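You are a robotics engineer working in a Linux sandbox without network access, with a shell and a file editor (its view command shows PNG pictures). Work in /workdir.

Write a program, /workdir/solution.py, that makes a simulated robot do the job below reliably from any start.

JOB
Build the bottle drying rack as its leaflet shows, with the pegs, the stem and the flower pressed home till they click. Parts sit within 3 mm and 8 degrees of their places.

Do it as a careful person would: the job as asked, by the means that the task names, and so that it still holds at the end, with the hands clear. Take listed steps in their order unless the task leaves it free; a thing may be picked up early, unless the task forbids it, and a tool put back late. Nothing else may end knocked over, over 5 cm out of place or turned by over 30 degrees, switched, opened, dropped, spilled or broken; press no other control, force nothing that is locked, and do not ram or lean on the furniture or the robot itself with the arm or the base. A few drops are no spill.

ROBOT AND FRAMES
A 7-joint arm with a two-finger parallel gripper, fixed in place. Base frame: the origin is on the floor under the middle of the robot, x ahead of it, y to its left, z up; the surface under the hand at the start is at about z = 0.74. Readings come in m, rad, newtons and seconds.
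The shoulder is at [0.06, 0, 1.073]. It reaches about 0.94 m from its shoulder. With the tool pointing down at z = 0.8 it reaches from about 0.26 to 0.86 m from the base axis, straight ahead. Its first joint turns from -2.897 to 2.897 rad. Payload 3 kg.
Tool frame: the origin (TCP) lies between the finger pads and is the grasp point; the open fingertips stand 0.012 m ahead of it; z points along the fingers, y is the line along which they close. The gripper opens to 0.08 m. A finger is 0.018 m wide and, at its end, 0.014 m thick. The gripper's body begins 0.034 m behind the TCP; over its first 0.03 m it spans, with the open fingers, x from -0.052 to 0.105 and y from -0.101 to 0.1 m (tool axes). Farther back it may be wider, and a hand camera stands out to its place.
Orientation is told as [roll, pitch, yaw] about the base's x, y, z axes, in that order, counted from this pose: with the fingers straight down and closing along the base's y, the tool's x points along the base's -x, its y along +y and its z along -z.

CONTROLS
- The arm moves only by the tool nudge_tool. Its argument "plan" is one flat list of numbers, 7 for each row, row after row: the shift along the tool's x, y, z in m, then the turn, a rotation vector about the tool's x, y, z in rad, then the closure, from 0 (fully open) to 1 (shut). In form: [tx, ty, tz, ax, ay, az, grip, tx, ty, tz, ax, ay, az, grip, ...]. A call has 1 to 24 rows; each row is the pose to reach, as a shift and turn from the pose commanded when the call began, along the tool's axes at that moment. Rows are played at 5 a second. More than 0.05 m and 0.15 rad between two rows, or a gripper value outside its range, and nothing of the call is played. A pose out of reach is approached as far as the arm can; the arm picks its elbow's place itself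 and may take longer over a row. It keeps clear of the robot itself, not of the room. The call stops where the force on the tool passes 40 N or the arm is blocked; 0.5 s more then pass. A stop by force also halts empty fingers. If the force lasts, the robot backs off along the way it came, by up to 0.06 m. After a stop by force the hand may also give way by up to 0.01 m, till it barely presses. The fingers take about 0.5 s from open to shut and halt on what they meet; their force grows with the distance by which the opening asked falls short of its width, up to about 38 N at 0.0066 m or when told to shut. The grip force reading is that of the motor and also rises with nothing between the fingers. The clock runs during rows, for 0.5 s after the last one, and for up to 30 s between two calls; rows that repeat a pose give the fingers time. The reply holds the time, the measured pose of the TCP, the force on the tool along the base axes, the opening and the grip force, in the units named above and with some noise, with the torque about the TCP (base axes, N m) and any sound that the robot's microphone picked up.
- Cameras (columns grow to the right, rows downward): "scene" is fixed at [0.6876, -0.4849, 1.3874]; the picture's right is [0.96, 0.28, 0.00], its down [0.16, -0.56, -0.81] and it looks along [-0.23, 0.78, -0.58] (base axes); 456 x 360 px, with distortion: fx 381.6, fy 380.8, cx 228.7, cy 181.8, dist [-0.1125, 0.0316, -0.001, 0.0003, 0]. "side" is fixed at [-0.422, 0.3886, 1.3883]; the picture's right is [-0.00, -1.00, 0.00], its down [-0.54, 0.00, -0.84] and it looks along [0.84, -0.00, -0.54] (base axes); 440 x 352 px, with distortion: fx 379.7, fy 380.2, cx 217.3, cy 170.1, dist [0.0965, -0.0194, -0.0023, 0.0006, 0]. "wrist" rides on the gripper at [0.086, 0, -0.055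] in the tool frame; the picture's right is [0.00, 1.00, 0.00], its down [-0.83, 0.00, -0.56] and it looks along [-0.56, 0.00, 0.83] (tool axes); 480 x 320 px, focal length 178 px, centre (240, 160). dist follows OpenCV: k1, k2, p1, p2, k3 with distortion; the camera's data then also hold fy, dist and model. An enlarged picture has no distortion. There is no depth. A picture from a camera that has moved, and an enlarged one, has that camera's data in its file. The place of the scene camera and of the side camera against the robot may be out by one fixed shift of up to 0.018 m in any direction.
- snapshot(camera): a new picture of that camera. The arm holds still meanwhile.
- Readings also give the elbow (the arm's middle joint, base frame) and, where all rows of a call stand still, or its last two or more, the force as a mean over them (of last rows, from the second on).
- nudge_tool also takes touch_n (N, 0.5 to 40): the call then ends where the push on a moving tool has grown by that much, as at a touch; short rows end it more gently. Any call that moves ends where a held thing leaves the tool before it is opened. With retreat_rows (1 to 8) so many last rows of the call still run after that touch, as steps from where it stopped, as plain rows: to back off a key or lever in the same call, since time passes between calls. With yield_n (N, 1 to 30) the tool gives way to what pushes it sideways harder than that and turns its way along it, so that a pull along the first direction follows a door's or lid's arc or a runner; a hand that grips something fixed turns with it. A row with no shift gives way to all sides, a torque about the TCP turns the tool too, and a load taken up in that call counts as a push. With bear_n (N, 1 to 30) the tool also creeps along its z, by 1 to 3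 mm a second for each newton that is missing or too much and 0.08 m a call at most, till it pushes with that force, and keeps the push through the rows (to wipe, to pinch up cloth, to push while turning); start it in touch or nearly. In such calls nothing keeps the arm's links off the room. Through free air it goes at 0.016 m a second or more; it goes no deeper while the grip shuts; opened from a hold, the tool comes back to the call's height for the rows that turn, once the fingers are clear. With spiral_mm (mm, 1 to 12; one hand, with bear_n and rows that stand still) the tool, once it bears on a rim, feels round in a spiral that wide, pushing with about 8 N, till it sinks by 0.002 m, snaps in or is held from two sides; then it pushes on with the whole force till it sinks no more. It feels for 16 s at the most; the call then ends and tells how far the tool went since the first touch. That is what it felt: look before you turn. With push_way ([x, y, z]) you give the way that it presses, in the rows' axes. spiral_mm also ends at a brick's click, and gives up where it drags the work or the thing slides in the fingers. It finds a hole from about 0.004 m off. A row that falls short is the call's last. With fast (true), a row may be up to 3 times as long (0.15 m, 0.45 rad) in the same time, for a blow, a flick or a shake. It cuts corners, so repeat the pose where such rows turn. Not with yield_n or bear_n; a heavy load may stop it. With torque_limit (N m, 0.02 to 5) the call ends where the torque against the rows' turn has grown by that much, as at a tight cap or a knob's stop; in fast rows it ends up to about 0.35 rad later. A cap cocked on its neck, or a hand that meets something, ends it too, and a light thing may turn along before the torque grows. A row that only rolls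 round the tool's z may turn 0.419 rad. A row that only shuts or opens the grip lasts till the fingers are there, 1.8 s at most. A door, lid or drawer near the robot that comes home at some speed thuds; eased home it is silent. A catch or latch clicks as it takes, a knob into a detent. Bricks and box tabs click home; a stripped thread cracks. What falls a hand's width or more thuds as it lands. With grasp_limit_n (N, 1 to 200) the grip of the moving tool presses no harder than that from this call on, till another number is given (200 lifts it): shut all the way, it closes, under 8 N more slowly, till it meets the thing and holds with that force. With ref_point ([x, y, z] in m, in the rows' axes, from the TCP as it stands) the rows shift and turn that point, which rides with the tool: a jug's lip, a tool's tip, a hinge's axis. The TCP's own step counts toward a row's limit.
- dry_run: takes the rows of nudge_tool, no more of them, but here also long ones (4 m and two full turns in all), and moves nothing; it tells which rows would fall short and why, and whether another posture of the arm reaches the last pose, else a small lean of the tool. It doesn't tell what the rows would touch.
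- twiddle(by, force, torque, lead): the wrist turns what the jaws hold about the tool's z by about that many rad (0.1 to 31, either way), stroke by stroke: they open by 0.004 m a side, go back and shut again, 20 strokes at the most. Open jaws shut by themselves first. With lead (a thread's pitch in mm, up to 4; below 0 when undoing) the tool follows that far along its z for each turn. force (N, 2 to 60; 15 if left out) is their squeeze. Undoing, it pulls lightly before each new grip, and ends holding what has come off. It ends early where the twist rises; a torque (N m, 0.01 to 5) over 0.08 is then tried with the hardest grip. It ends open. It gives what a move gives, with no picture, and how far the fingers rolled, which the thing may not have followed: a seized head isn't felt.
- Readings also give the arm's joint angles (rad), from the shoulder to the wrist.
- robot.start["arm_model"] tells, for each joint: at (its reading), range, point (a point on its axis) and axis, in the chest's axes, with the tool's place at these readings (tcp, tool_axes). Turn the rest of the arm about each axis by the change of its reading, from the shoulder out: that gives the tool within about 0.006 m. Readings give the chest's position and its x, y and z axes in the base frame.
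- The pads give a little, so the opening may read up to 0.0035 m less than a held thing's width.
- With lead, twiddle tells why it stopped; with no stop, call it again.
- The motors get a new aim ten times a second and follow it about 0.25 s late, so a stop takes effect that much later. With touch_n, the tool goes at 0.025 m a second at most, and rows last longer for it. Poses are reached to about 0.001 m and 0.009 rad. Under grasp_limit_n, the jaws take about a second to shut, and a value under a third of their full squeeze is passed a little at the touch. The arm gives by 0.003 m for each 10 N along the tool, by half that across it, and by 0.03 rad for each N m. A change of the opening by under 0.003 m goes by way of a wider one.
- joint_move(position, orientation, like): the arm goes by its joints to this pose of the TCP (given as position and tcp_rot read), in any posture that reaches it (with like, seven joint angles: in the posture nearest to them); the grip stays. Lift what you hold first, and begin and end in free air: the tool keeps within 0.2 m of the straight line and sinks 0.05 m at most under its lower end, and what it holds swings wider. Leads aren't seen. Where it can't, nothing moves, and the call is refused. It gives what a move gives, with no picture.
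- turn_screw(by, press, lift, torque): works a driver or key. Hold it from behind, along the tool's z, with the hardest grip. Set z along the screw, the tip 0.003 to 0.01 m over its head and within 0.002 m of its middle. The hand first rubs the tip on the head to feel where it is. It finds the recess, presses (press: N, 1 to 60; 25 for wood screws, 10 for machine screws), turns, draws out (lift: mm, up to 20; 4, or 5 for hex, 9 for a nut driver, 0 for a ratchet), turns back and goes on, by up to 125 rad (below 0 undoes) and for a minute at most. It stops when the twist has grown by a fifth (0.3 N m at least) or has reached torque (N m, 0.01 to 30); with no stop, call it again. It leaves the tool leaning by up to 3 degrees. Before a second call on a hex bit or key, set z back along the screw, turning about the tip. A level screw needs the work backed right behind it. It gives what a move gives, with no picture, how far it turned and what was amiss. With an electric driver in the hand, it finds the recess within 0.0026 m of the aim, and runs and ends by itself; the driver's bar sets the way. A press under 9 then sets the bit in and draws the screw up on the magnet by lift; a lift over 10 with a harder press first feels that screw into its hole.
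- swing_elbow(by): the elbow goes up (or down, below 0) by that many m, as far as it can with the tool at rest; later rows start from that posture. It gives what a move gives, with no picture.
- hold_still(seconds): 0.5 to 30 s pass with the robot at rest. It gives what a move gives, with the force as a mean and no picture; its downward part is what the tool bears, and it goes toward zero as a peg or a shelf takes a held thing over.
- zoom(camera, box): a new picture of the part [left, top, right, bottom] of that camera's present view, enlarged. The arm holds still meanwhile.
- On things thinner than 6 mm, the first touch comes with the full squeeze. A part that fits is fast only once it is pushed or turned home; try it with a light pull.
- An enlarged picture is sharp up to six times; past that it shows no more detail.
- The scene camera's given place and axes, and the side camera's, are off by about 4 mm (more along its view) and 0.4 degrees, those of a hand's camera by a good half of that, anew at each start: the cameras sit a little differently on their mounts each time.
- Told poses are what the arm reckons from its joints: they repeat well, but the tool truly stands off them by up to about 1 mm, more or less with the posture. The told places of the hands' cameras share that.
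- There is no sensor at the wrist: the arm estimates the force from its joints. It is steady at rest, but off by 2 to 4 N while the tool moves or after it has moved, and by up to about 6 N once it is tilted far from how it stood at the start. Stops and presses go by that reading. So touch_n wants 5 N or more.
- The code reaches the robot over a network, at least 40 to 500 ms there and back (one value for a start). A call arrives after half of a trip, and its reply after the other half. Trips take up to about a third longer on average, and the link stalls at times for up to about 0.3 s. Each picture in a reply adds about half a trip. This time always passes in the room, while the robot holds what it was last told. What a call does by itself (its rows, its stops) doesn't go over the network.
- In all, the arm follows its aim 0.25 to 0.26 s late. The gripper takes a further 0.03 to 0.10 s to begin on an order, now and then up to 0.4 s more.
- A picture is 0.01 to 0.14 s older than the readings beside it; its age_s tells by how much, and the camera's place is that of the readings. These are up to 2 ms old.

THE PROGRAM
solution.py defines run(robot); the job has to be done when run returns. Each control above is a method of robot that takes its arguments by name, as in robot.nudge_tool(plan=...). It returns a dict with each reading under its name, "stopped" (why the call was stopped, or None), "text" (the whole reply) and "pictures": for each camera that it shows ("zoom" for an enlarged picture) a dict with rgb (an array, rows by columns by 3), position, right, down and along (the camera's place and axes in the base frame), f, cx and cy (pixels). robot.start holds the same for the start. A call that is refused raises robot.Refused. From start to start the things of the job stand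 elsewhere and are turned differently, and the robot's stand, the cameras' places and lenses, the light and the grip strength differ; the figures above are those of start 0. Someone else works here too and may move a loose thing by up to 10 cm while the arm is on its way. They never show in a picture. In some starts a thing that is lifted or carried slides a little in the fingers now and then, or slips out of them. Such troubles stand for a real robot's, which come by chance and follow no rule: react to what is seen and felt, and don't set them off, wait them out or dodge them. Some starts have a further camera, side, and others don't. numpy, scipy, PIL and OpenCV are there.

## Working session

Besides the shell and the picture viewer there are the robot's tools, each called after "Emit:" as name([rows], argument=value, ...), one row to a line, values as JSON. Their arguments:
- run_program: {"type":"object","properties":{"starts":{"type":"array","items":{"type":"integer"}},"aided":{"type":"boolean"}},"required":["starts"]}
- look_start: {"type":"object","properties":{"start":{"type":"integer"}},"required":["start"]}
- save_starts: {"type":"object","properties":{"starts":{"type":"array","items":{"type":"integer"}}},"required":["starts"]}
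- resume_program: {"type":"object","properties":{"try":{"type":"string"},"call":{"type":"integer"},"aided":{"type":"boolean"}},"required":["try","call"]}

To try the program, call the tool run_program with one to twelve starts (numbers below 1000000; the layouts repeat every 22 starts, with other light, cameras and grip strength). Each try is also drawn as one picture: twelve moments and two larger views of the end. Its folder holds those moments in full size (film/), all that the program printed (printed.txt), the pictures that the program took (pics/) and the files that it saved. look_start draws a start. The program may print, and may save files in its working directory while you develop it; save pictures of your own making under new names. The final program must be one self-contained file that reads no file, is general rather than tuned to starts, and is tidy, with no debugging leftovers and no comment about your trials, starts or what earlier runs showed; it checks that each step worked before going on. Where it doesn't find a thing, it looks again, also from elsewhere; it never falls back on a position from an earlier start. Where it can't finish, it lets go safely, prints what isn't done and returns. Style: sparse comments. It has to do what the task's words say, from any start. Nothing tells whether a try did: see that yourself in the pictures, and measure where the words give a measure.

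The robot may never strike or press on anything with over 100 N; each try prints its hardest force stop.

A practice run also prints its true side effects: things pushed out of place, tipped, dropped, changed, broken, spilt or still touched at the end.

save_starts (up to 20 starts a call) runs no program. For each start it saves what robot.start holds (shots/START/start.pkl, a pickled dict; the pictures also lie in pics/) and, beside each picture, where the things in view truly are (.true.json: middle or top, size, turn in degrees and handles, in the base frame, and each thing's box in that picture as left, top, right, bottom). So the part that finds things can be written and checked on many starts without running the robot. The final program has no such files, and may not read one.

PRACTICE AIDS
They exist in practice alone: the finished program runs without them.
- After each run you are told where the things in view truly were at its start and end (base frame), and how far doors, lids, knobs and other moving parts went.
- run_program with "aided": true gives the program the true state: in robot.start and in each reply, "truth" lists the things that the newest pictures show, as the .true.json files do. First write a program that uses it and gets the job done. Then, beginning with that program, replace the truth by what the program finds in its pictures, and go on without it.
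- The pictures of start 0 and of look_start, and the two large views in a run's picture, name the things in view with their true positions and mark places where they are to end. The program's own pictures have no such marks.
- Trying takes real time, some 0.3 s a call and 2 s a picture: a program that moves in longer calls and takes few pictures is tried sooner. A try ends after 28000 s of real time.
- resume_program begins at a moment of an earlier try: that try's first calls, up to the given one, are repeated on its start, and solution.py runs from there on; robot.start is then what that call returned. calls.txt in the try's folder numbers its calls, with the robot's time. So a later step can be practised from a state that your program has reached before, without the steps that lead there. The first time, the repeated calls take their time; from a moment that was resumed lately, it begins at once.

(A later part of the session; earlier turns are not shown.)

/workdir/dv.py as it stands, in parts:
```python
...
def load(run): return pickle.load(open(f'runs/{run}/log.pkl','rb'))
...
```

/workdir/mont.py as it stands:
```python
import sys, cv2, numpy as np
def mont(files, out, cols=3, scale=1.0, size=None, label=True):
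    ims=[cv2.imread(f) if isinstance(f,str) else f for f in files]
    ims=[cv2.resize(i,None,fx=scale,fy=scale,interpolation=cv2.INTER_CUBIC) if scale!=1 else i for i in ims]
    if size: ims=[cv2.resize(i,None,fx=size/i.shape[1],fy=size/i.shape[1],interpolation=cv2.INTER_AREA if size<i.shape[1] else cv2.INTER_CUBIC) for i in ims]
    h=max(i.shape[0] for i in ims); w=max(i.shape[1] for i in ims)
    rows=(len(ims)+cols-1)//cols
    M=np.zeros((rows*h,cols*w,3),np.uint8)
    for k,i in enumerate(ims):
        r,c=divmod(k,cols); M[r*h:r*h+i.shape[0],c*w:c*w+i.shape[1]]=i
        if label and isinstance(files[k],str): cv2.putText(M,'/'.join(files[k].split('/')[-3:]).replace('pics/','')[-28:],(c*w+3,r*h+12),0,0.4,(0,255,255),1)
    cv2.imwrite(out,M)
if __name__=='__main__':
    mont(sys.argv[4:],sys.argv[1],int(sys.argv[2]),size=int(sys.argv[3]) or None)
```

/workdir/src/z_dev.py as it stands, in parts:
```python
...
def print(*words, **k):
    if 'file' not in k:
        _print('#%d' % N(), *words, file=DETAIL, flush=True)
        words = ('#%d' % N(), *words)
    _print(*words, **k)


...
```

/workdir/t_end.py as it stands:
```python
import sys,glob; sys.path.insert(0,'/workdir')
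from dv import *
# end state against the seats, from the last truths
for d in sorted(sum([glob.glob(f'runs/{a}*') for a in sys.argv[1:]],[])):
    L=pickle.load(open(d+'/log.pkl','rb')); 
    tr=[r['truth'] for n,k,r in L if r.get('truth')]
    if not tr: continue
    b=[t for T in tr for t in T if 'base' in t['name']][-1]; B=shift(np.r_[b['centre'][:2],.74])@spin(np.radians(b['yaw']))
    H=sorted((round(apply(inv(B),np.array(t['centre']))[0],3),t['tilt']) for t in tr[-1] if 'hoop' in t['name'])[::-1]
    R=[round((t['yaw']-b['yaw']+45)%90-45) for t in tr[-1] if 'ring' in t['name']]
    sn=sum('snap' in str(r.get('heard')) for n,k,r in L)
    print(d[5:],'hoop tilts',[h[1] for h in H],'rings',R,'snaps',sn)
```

```bash
cd /workdir; python3 t_end.py 026; cat runs/026_start24/detail.txt; cat runs/026_start24/calls.txt | cut -c1-160; grep -n "STATE\|heard\|pressed\|entered\|spiral" runs/026_start38/detail.txt | sed -n 55,110p | cut -c1-170
```

```text
026_start24 hoop tilts [3, 3, 3, 3, 3] rings [-15, 28] snaps 0
026_start29 hoop tilts [1, 0, 0, 0, 2] rings [1, 0] snaps 8
026_start36 hoop tilts [0, 0, 0, 1, 1] rings [0, -1] snaps 8
026_start37 hoop tilts [0, 1, 0, 0, 0] rings [-1, -1] snaps 8
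026_start38 hoop tilts [1, 1, 0, 1, 1] rings [0, 0] snaps 8
026_start39 hoop tilts [0, 2, 0, 0, 0] rings [0, 0] snaps 8
026_start40 hoop tilts [0, 0, 0, 1, 0] rings [25, 25] snaps 0
026_start41 hoop tilts [2, 0, 0, 2, 1] rings [0, 0] snaps 8
#5      fit000 base q 0.17 reach 0.008 d(tool) [-4.3 -3.7 -0.9] mm rot [ 0.1  0.  -0.5] deg z 0.7400
#5      fit001 base q 0.14 reach 0.008 d(tool) [1.1 5.1 0.2] mm rot [ 0.1  0.  -0.8] deg z 0.7400
#5      fit002 base q 0.13 reach 0.008 d(tool) [-2.6 -1.1 -0.5] mm rot [ 0.3  0.  -1.2] deg z 0.7400
#7      fit003 base q 0.69 reach 0.008 d(tool) [-1.6 -0.3 -0.5] mm rot [-0.3 -0.1  1.6] deg z 0.7402
#7      fit004 base q 0.26 reach 0.008 d(tool) [ 2.6 -3.9  0.6] mm rot [ 0.2 -0.  -1.1] deg z 0.7400
#7      fit005 base q 0.34 reach 0.008 d(tool) [1.5 6.  0.4] mm rot [ 0.7 -0.  -3.6] deg z 0.7400
#27 Traceback (most recent call last):
  File "solution.py", line 1846, in run
    b.scene.begin()
    ~~~~~~~~~~~~~^^
  File "solution.py", line 928, in begin
    self.first_views = views = self.sweep()
                               ~~~~~~~~~~^^
  File "solution.py", line 938, in sweep
    return [self.view_from(tool) for tool in arcs]
            ~~~~~~~~~~~~~~^^^^^^
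  File "solution.py", line 904, in view_from
    self.arm.move(tool)
    ~~~~~~~~~~~~~^^^^^^
  File "solution.py", line 794, in move
    raise Setback(stopped)
<run_path>.Setback: the place is out of reach

#27 calls 28 real 58 s sim 39.8 {'nudge_tool': 36, 'snapshot': 14, 'joint_move': 4}
1 1.1 s nudge_tool
2 3.1 s nudge_tool
3 3.2 s snapshot
4 5.5 s nudge_tool
5 5.5 s snapshot
6 9.9 s nudge_tool
7 10.0 s snapshot
8 12.7 s nudge_tool
9 17.3 s nudge_tool
10 17.3 s snapshot
11 18.1 s nudge_tool
12 21.7 s joint_move
13 23.7 s nudge_tool
14 23.7 s snapshot
15 25.6 s nudge_tool
16 25.6 s snapshot
17 27.4 s nudge_tool
18 27.5 s snapshot
19 29.6 s nudge_tool
20 29.6 s snapshot
21 31.6 s nudge_tool
22 31.7 s snapshot
23 34.1 s nudge_tool
24 34.2 s snapshot
25 37.4 s nudge_tool
26 37.4 s snapshot
27 39.8 s nudge_tool
190:#279      t=471.6 nudge_tool stopped in row 8: touch; the commanded pose now lies on the row's line, as far along as th | heard snap [0.4018, 0.5243, 0.9375] [0.5, -3
191:#279    entered 0.0042 of 0.012 True [0.5, -3.1, 2.5]
192:#281 STATE pick wide ring
197:#289 STATE install wide ring
203:#296    entered 0.0897 of 0.104 False [0.6, -0.5, 0.6]
206:#300 STATE pick sleeve
211:#308 STATE install sleeve
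217:#314    entered 0.0635 of 0.078 False [2.0, 3.1, 2.3]
220:#318 STATE pick narrow ring
225:#326 STATE install narrow ring
231:#332    entered 0.023 of 0.038 False [-0.3, 0.0, 1.1]
234:#336 STATE pick flower
239:#344 STATE install flower
245:#350      t=595.4 nudge_tool stopped in row 11: touch; the commanded pose now lies on the row's line, as far along as t | heard snap [0.4046, 0.5244, 0.9536] [2.8, 0.
246:#350    entered -0.0015 of 0.01 True [2.8, 0.9, 0.3]
247:#352 STATE review 
```

```bash
cd /workdir && grep -n "" runs/026_start38/detail.txt | sed -n 135,190p | cut -c1-260; python3 - <<'E'
from dv import *
L=load('026_start38')
for i in range(200,len(L)):
    tr=L[i][2].get('truth')
    if tr and L[i][0]!='nudge_tool':
        print(i,[np.round(t['centre'],4).tolist() for t in tr if 'tall' in t['name'] and t['centre'][1]>.25])
E
```

```text
135:#207      fit082 short peg q 0.71 reach 0.003 d(tool) [-0.1 -0.4 -0. ] mm rot [ 0.1 -0.1 -0. ] deg z 0.7838
136:#209      t=360.0 nudge_tool stopped in row 7: touch; the commanded pose now lies on the row's line, as far along as th | heard None [0.525, 0.406, 0.8369] [0.1, -0.9, 0.9] 0.0117
137:#209    entered 0.011 of 0.012 False [0.1, -0.9, 0.9]
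138:#210      t=363.5 nudge_tool stopped in row 2: it sank and bears again, or is held from two sides; the commanded pose i | heard snap [0.5251, 0.406, 0.8263] [0.7, -0.1, 1.9] 0.0117
139:#210    spiral 0.0004 True
140:#212 STATE pick tall peg
141:#212 tall peg at [0.5964 0.2334 0.7439] lean 0 wrist -0.61 tilt 0.00 stretch 0.498 room [0.0859 0.0566] grasp [0.   0.   0.11] 0.00 later 0.00 0.3s
142:#215      fit083 tall peg q 0.85 reach 0.003 d(tool) [-1.9  0.9  0.4] mm rot [0.  0.2 0. ] deg z 0.7434
143:#217      fit084 tall peg q 0.80 reach 0.003 d(tool) [ 0.2 -0.  -1.4] mm rot [-0.1 -0.  -0. ] deg z 0.7449
144:#217      fit085 tall peg q 0.82 reach 0.003 d(tool) [ 0.1  0.  -0.5] mm rot [ 0.  -0.2  0. ] deg z 0.7454
145:#221 STATE install tall peg
146:#223      fit086 base q 0.77 reach 0.004 d(tool) [-0.8 -0.3 -0.3] mm rot [-0.   0.   0.1] deg z 0.7394
147:#223      fit087 tall peg q 0.80 reach 0.003 d(tool) [-0.8  0.3 -0.3] mm rot [-0.1 -0.3 -0. ] deg z 0.8120
148:#225      fit088 base q 0.75 reach 0.002 d(tool) [ 0.1  0.2 -0.1] mm rot [-0.  0. -0.] deg z 0.7396
149:#225      fit089 tall peg q 0.76 reach 0.003 d(tool) [0.7 0.2 0.1] mm rot [-0.   0.4  0. ] deg z 0.7847
150:#227      t=390.7 nudge_tool stopped in row 10: touch; the commanded pose now lies on the row's line, as far along as t | heard None [0.4719, 0.2721, 0.8714] [-1.1, 0.2, -3.5] 0.0115
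151:#227    entered 0.0009 of 0.012 False [-1.1, 0.2, -3.5]
152:#228      t=392.4 nudge_tool  | heard snap [0.473, 0.2723, 0.8701] [-3.9, -0.5, 7.8] 0.0115
153:#228    pressed -0.0004 True [-3.9, -0.5, 7.8]
154:#231 STATE pick tall peg
155:#231 tall peg at [0.582  0.1061 0.744 ] lean 0 wrist -0.75 tilt 0.00 stretch 0.444 room [1.    0.144] grasp [0.   0.   0.11] 0.00 later 0.04 0.5s
156:#233      fit090 tall peg q 0.84 reach 0.003 d(tool) [-1.1  1.5  0.5] mm rot [0.  0.4 0. ] deg z 0.7435
157:#235      fit091 tall peg q 0.79 reach 0.003 d(tool) [-0.1 -0.  -0.9] mm rot [-0.  0.  0.] deg z 0.7444
158:#235      fit092 tall peg q 0.81 reach 0.003 d(tool) [ 0.2  0.  -0.5] mm rot [-0.  -0.2  0. ] deg z 0.7450
159:#239 STATE install tall peg
160:#241      fit093 base q 0.78 reach 0.004 d(tool) [ 0.7  0.  -0. ] mm rot [-0.   0.   0.2] deg z 0.7396
161:#241      fit094 tall peg q 0.79 reach 0.003 d(tool) [ 0.   1.3 -0.1] mm rot [-0.1  0.1  0. ] deg z 0.8133
162:#243      fit095 base q 0.77 reach 0.002 d(tool) [-0.3 -0.4  0. ] mm rot [ 0.   0.  -0.1] deg z 0.7396
163:#243      fit096 tall peg q 0.77 reach 0.003 d(tool) [ 0.3 -0.1 -0.2] mm rot [-0.   0.1  0. ] deg z 0.7850
164:#245      t=417.6 nudge_tool stopped in row 11: touch; the commanded pose now lies on the row's line, as far along as t | heard snap [0.5202, 0.3141, 0.8727] [-0.4, -0.9, -5.2] 0.0115
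165:#245    entered 0.0014 of 0.012 True [-0.4, -0.9, -5.2]
166:#247 STATE pick tall peg
167:#247 tall peg at [0.7092 0.1199 0.7447] lean 0 wrist -0.73 tilt 0.00 stretch 0.573 room [1.     0.1315] grasp [0.   0.   0.11] 0.00 later 0.04 0.5s
168:#249      fit097 tall peg q 0.81 reach 0.003 d(tool) [-1.1  1.2  0.7] mm rot [ 0.2  0.1 -0. ] deg z 0.7440
169:#251      fit098 tall peg q 0.78 reach 0.003 d(tool) [-0.   0.  -1.1] mm rot [-0.1 -0.1  0. ] deg z 0.7451
170:#251      fit099 tall peg q 0.80 reach 0.003 d(tool) [ 0.1  0.  -0.3] mm rot [ 0.  -0.1  0. ] deg z 0.7454
171:#255 STATE install tall peg
172:#257      fit100 base q 0.75 reach 0.004 d(tool) [-0.4 -0.4  0.1] mm rot [ 0.  -0.   0.1] deg z 0.7394
173:#257      fit101 tall peg q 0.80 reach 0.003 d(tool) [-0.3  0.5  0.1] mm rot [-0.1 -0.1 -0. ] deg z 0.8128
174:#259      fit102 base q 0.82 reach 0.002 d(tool) [0.5 0.2 0. ] mm rot [-0. -0. -0.] deg z 0.7394
175:#259      fit103 tall peg q 0.76 reach 0.003 d(tool) [ 0.5  0.  -0.3] mm rot [-0.   0.3  0. ] deg z 0.7853
176:#261      t=443.1 nudge_tool stopped in row 10: touch; the commanded pose now lies on the row's line, as far along as t | heard None [0.5687, 0.3564, 0.8734] [-1.6, 0.7, -4.9] 0.0115
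177:#261    entered 0.002 of 0.012 False [-1.6, 0.7, -4.9]
178:#262      t=444.8 nudge_tool  | heard snap [0.569, 0.3569, 0.8715] [-2.1, -1.1, 8.1] 0.0115
179:#262    pressed 0.0001 True [-2.1, -1.1, 8.1]
180:#265 STATE pick stem
181:#265 stem at [0.6887 0.2968 0.7455] lean 0 wrist -0.82 tilt 0.00 stretch 0.609 room [0.103 0.088] grasp [0.    0.    0.174] 0.00 later 0.00 0.1s
182:#267      fit104 stem q 0.69 reach 0.003 d(tool) [-0.4  1.1 -0.7] mm rot [ 0.   0.1 -0. ] deg z 0.7462
183:#269      fit105 stem q 0.67 reach 0.003 d(tool) [ 1.  -0.2 -2. ] mm rot [ 0.1 -0.2  0. ] deg z 0.7482
184:#269      fit106 stem q 0.68 reach 0.003 d(tool) [ 0.   0.1 -0.2] mm rot [-0. -0. -0.] deg z 0.7485
185:#273 STATE install stem
186:#275      fit107 base q 0.74 reach 0.004 d(tool) [ 0.1  0.2 -0.1] mm rot [0.  0.  0.1] deg z 0.7396
187:#275      fit108 stem q 0.69 reach 0.003 d(tool) [-0.1 -0.8 -0.5] mm rot [ 0.1  0.4 -0. ] deg z 0.8132
188:#277      fit109 base q 0.68 reach 0.002 d(tool) [-0.3 -0.   0. ] mm rot [-0.  -0.   0.2] deg z 0.7395
189:#277      fit110 stem q 0.72 reach 0.003 d(tool) [ 0.4 -0.3 -0.3] mm rot [-0.1 -0.1 -0. ] deg z 0.7843
190:#279      t=471.6 nudge_tool stopped in row 8: touch; the commanded pose now lies on the row's line, as far along as th | heard snap [0.4018, 0.5243, 0.9375] [0.5, -3.1, 2.5] 0.0113
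205 []
207 []
215 []
217 []
223 [[0.468, 0.271, 0.877]]
225 [[0.47, 0.271, 0.85]]
233 [[0.47, 0.271, 0.826]]
235 [[0.47, 0.271, 0.826]]
241 [[0.517, 0.315, 0.879], [0.47, 0.271, 0.826]]
243 [[0.517, 0.313, 0.85], [0.47, 0.271, 0.826]]
249 [[0.518, 0.314, 0.828], [0.47, 0.271, 0.826]]
251 [[0.518, 0.314, 0.828], [0.47, 0.271, 0.826]]
257 [[0.518, 0.314, 0.828], [0.47, 0.271, 0.826], [0.566, 0.357, 0.878]]
259 [[0.518, 0.314, 0.828], [0.47, 0.271, 0.826], [0.567, 0.356, 0.85]]
267 [[0.518, 0.313, 0.828], [0.469, 0.27, 0.826], [0.567, 0.356, 0.826]]
269 [[0.518, 0.313, 0.828], [0.469, 0.27, 0.826], [0.567, 0.356, 0.826]]
275 [[0.518, 0.313, 0.828], [0.469, 0.27, 0.826], [0.567, 0.356, 0.826]]
277 [[0.518, 0.313, 0.828], [0.469, 0.27, 0.826], [0.567, 0.356, 0.826]]
283 [[0.517, 0.313, 0.828], [0.469, 0.271, 0.826], [0.567, 0.356, 0.826]]
285 [[0.517, 0.313, 0.828], [0.469, 0.271, 0.826], [0.567, 0.356, 0.826]]
292 [[0.517, 0.313, 0.828], [0.469, 0.271, 0.826], [0.567, 0.356, 0.826]]
294 [[0.517, 0.313, 0.828], [0.469, 0.271, 0.826], [0.567, 0.356, 0.826]]
300 [[0.517, 0.313, 0.828], [0.469, 0.271, 0.826], [0.567, 0.356, 0.826]]
302 [[0.517, 0.313, 0.828], [0.469, 0.271, 0.826], [0.567, 0.356, 0.826]]
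304 [[0.517, 0.313, 0.828], [0.469, 0.271, 0.826], [0.567, 0.356, 0.826]]
310 [[0.517, 0.313, 0.828], [0.469, 0.271, 0.826], [0.567, 0.356, 0.826]]
312 [[0.517, 0.313, 0.828], [0.469, 0.271, 0.826], [0.567, 0.356, 0.826]]
318 [[0.517, 0.313, 0.828], [0.469, 0.271, 0.826], [0.567, 0.356, 0.826]]
320 [[0.517, 0.313, 0.828], [0.469, 0.271, 0.826], [0.567, 0.356, 0.826]]
322 [[0.517, 0.313, 0.828], [0.469, 0.271, 0.826], [0.567, 0.356, 0.826]]
328 [[0.517, 0.313, 0.828], [0.469, 0.271, 0.826], [0.567, 0.356, 0.826]]
330 [[0.517, 0.313, 0.828], [0.469, 0.271, 0.826], [0.567, 0.356, 0.826]]
336 [[0.517, 0.313, 0.828], [0.469, 0.271, 0.826], [0.567, 0.356, 0.826]]
338 [[0.517, 0.313, 0.828], [0.469, 0.271, 0.826], [0.567, 0.356, 0.826]]
340 [[0.517, 0.313, 0.828], [0.469, 0.271, 0.826], [0.567, 0.356, 0.826]]
346 [[0.517, 0.313, 0.828], [0.469, 0.271, 0.826], [0.567, 0.356, 0.826]]
348 [[0.517, 0.313, 0.828], [0.469, 0.271, 0.826], [0.567, 0.356, 0.826]]
355 [[0.517, 0.313, 0.828], [0.469, 0.271, 0.826], [0.567, 0.356, 0.826]]
357 [[0.517, 0.313, 0.828], [0.469, 0.271, 0.826], [0.567, 0.356, 0.826]]
359 [[0.517, 0.313, 0.828], [0.469, 0.271, 0.826], [0.567, 0.356, 0.826]]
```

```bash
cd /workdir && grep -v "fit[0-9]* .* q 0.[0-2]" runs/026_start37/detail.txt | awk -F'[# ]' '$2>=375' | cut -c1-250 | grep -v "fit" | head -40; grep -v "fit[0-9]* .* q 0.[0-2]" runs/026_start41/detail.txt | awk -F'[# ]' '$2>=360' | cut -c1-250 | grep -v fit | head -40
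```

```text
#378 STATE install narrow ring
#384    entered 0.023 of 0.038 False [-0.4, 0.5, -0.3]
#388    inspected narrow ring 0.77 [ 0.5  0.6 -0.4  0.3  0.2 -0.1]
#388 STATE pick flower
#388 flower at [0.297  0.7075 0.7411] lean 3 wrist -0.71 tilt 0.05 stretch 0.673 room [1.     0.0427] grasp [0.    0.    0.016] 0.00 later 0.04 0.1s
#394      t=653.8 nudge_tool stopped in row 9: touch; the commanded pose now lies on the row's line, as far along as th | heard None [0.2978, 0.7094, 0.7632] [0.2, 0.6, 1.5] 0.0581
#394 flower: the hand met something at the flower
#394 STATE regroup flower
#416 STATE pick flower
#416 flower at [0.297  0.7077 0.7405] lean 3 wrist -1.98 tilt 0.04 stretch 0.674 room [1.    0.042] grasp [0.    0.    0.016] 0.00 later 0.04 0.1s
#423      t=707.3 nudge_tool stopped in row 9: touch; the commanded pose now lies on the row's line, as far along as th | heard None [0.2964, 0.7077, 0.7633] [-1.3, 0.3, 1.2] 0.0581
#423 flower: the hand met something at the flower
#423 STATE regroup flower
#445 STATE pick flower
#445 flower at [0.297  0.7081 0.7401] lean 2 wrist 0.52 tilt 0.04 stretch 0.671 room [1.     0.0447] grasp [0.    0.    0.016] 0.00 later 0.04 0.1s
#454 STATE install flower
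#461      t=777.1 nudge_tool stopped in row 10: touch; the commanded pose now lies on the row's line, as far along as t | heard snap [0.4212, 0.3996, 0.9555] [3.8, 3.7, 1.3] 0.0389
#461    entered -0.0018 of 0.01 True [3.8, 3.7, 1.3]
#463 STATE review 
#470    inspected hoop 0.71 [ 0.1  0.  -0.5  0.2  0.4  1. ]
#470    inspected hoop 0.7 [ 0.3  0.  -0.3  0.  -0.6  1.1]
#470    inspected hoop 0.72 [-0.3  0.  -0.3 -0.   0.1  1.2]
#470    inspected hoop 0.69 [-0.2 -0.2 -0.2  0.1  0.5  1.3]
#470    inspected hoop 0.7 [-0.4  0.4 -0.1  0.3  0.2  1.1]
#470    inspected pot 0.79 [ 0.8 -0.7 -1.  -0.1  0.1 -0. ]
#470 built
#470 calls 471 real 1364 s sim 791.4 {'nudge_tool': 1123, 'snapshot': 76, 'zoom': 64}
#363    inspected narrow ring 0.78 [-0.1  0.1  0.3 -0.   0.1  0.1]
#363 STATE pick flower
#363 flower at [0.6217 0.3144 0.7401] lean 2 wrist 0.07 tilt 0.04 stretch 0.572 room [0.1096 0.0342] grasp [0.    0.    0.016] 0.00 later 0.06 0.1s
#370      t=663.1 nudge_tool stopped in row 9: touch; the commanded pose now lies on the row's line, as far along as th | heard None [0.6211, 0.3171, 0.7636] [1.1, 0.5, 1.7] 0.0581
#370 flower: the hand met something at the flower
#370 STATE regroup flower
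#392 STATE pick flower
#392 flower at [0.622  0.3147 0.7398] lean 2 wrist 1.32 tilt 0.04 stretch 0.570 room [0.0814 0.0419] grasp [0.    0.    0.016] 0.00 later 0.06 0.1s
#400      t=724.0 nudge_tool stopped in row 9: touch; the commanded pose now lies on the row's line, as far along as th | heard None [0.6217, 0.3149, 0.7629] [0.4, 0.2, 2.1] 0.0581
#400 flower: the hand met something at the flower
#400 STATE regroup flower
#422 STATE pick flower
#422 flower at [0.6219 0.3146 0.7398] lean 3 wrist -1.82 tilt 0.04 stretch 0.572 room [0.0814 0.0413] grasp [0.    0.    0.016] 0.00 later 0.07 0.1s
#431 STATE install flower
#437      t=798.6 nudge_tool stopped in row 6: touch; the commanded pose now lies on the row's line, as far along as th | heard None [0.5086, -0.1677, 0.9633] [0.2, -0.2, 1.0] 0.0389
#437    entered 0.0081 of 0.01 False [0.2, -0.2, 1.0]
#438      t=801.5 nudge_tool stopped in row 2: it sank and bears again, or is held from two sides; the commanded pose i | heard snap [0.5083, -0.1685, 0.9541] [0.9, 0.1, -0.1] 0.0389
#438    spiral -0.001 True
#440 STATE review 
#447    inspected hoop 0.75 [-1.5  0.2 -1.3  0.3  8.1  0. ]
#447    inspected hoop 0.74 [-1.4  0.  -1.4  0.2  7.9  0.1]
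#447    inspected hoop 0.75 [ 0.1 -0.1 -0.8 -0.2  0.   1. ]
#447    inspected hoop 0.77 [ 0.   0.2 -0.6  0.2 -1.6  0.8]
#447    inspected hoop 0.81 [ 0.3 -0.2 -0.8 -0.3 -1.   1.2]
#447    inspected pot 0.83 [ 0.7  0.4 -0.9 -0.1  0.1 -0. ]
#447 STATE regroup hoop
#457    inspected hoop 0.74 [-1.5  0.  -0.7  0.1  8.2  0.1]
#463    inspected hoop 0.74 [-0.1 -0.  -1.2  0.7 -0.2  0.9]
#465    inspected hoop 0.73 [-0.1  0.2 -1.2  0.1 -0.2  1. ]
#465 STATE regroup hoop
#475    inspected hoop 0.77 [ 0.8  0.  -1.   0.2 -8.  -0. ]
#482    inspected hoop 0.81 [-0.  -0.2 -1.1  0.6  0.5  1.1]
#484    inspected hoop 0.73 [-0.2 -0.3 -1.   1.   0.4  1. ]
#491    inspected hoop 0.76 [-0.3  0.2 -0.2 -0.4  2.   0.6]
#491    inspected hoop 0.75 [-0.2 -0.  -0.3 -0.3  0.3  1. ]
#491    inspected hoop 0.76 [-0.3 -0.1 -0.3 -0.1 -0.2  1. ]
#491    inspected hoop 0.78 [-0.1 -0.  -0.3  0.  -1.6  0.8]
#491    inspected hoop 0.82 [-0.1 -0.3 -0.2 -0.3 -0.5  1.2]
#491    inspected pot 0.8 [ 0.7  0.5 -0.7 -0.1  0.1 -0. ]
#491 built
```

```bash
cd /workdir && grep "fit.*flower" runs/026_start37/detail.txt | tail -14 | cut -c1-130; ls runs/026_start37/fits | tail -5; f() { grep "^#$2 .*fit.*flower" runs/$1/detail.txt | tail -1 | sed "s/.*fit\([0-9]*\).*/runs\/$1\/fits\/\1.jpg/"; }; python3 mont.py v/a.png 2 1400 $(f 026_start37 390) $(f 026_start37 392) $(f 026_start41 366) $(f 026_start41 368)
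```

```text
#390      fit248 flower q 0.73 reach 0.003 d(tool) [-0.2  1.2  0.9] mm rot [-0.9  0.3  0.4] deg z 0.7401
#392      fit249 flower q 0.72 reach 0.003 d(tool) [-0.1  0.3  0.2] mm rot [-1.  -1.5 -0.4] deg z 0.7399
#392      fit250 flower q 0.72 reach 0.003 d(tool) [-0.5  0.1  0.4] mm rot [-0.2 -0.3 -0.1] deg z 0.7395
#419      fit251 flower q 0.72 reach 0.003 d(tool) [0.5 0.3 1.9] mm rot [-0.3  1.  -0.4] deg z 0.7387
#421      fit252 flower q 0.72 reach 0.003 d(tool) [ 0.2  0.4 -0.5] mm rot [-1.6 -0.4 -0.4] deg z 0.7391
#421      fit253 flower q 0.72 reach 0.003 d(tool) [-0.   0.1  0.1] mm rot [-0.2  0.1 -0.1] deg z 0.7391
#448      fit254 flower q 0.73 reach 0.003 d(tool) [-1.1  0.5  0.6] mm rot [ 0.4 -0.4 -1.6] deg z 0.7394
#450      fit255 flower q 0.71 reach 0.003 d(tool) [-0.4 -0.1 -0.2] mm rot [ 0.  -2.2 -0.1] deg z 0.7396
#450      fit256 flower q 0.72 reach 0.003 d(tool) [-0.5  0.   0.4] mm rot [ 0.  -0.4  0. ] deg z 0.7391
#457      fit258 flower q 0.68 reach 0.003 d(tool) [-0.7  0.7  0.5] mm rot [ 0.6  1.2 -0. ] deg z 0.9879
#459      fit261 flower q 0.69 reach 0.003 d(tool) [-0.2 -0.   0.2] mm rot [ 0.3 -0.3 -0.1] deg z 0.9709
264.jpg
265.jpg
266.jpg
267.jpg
268.jpg
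```

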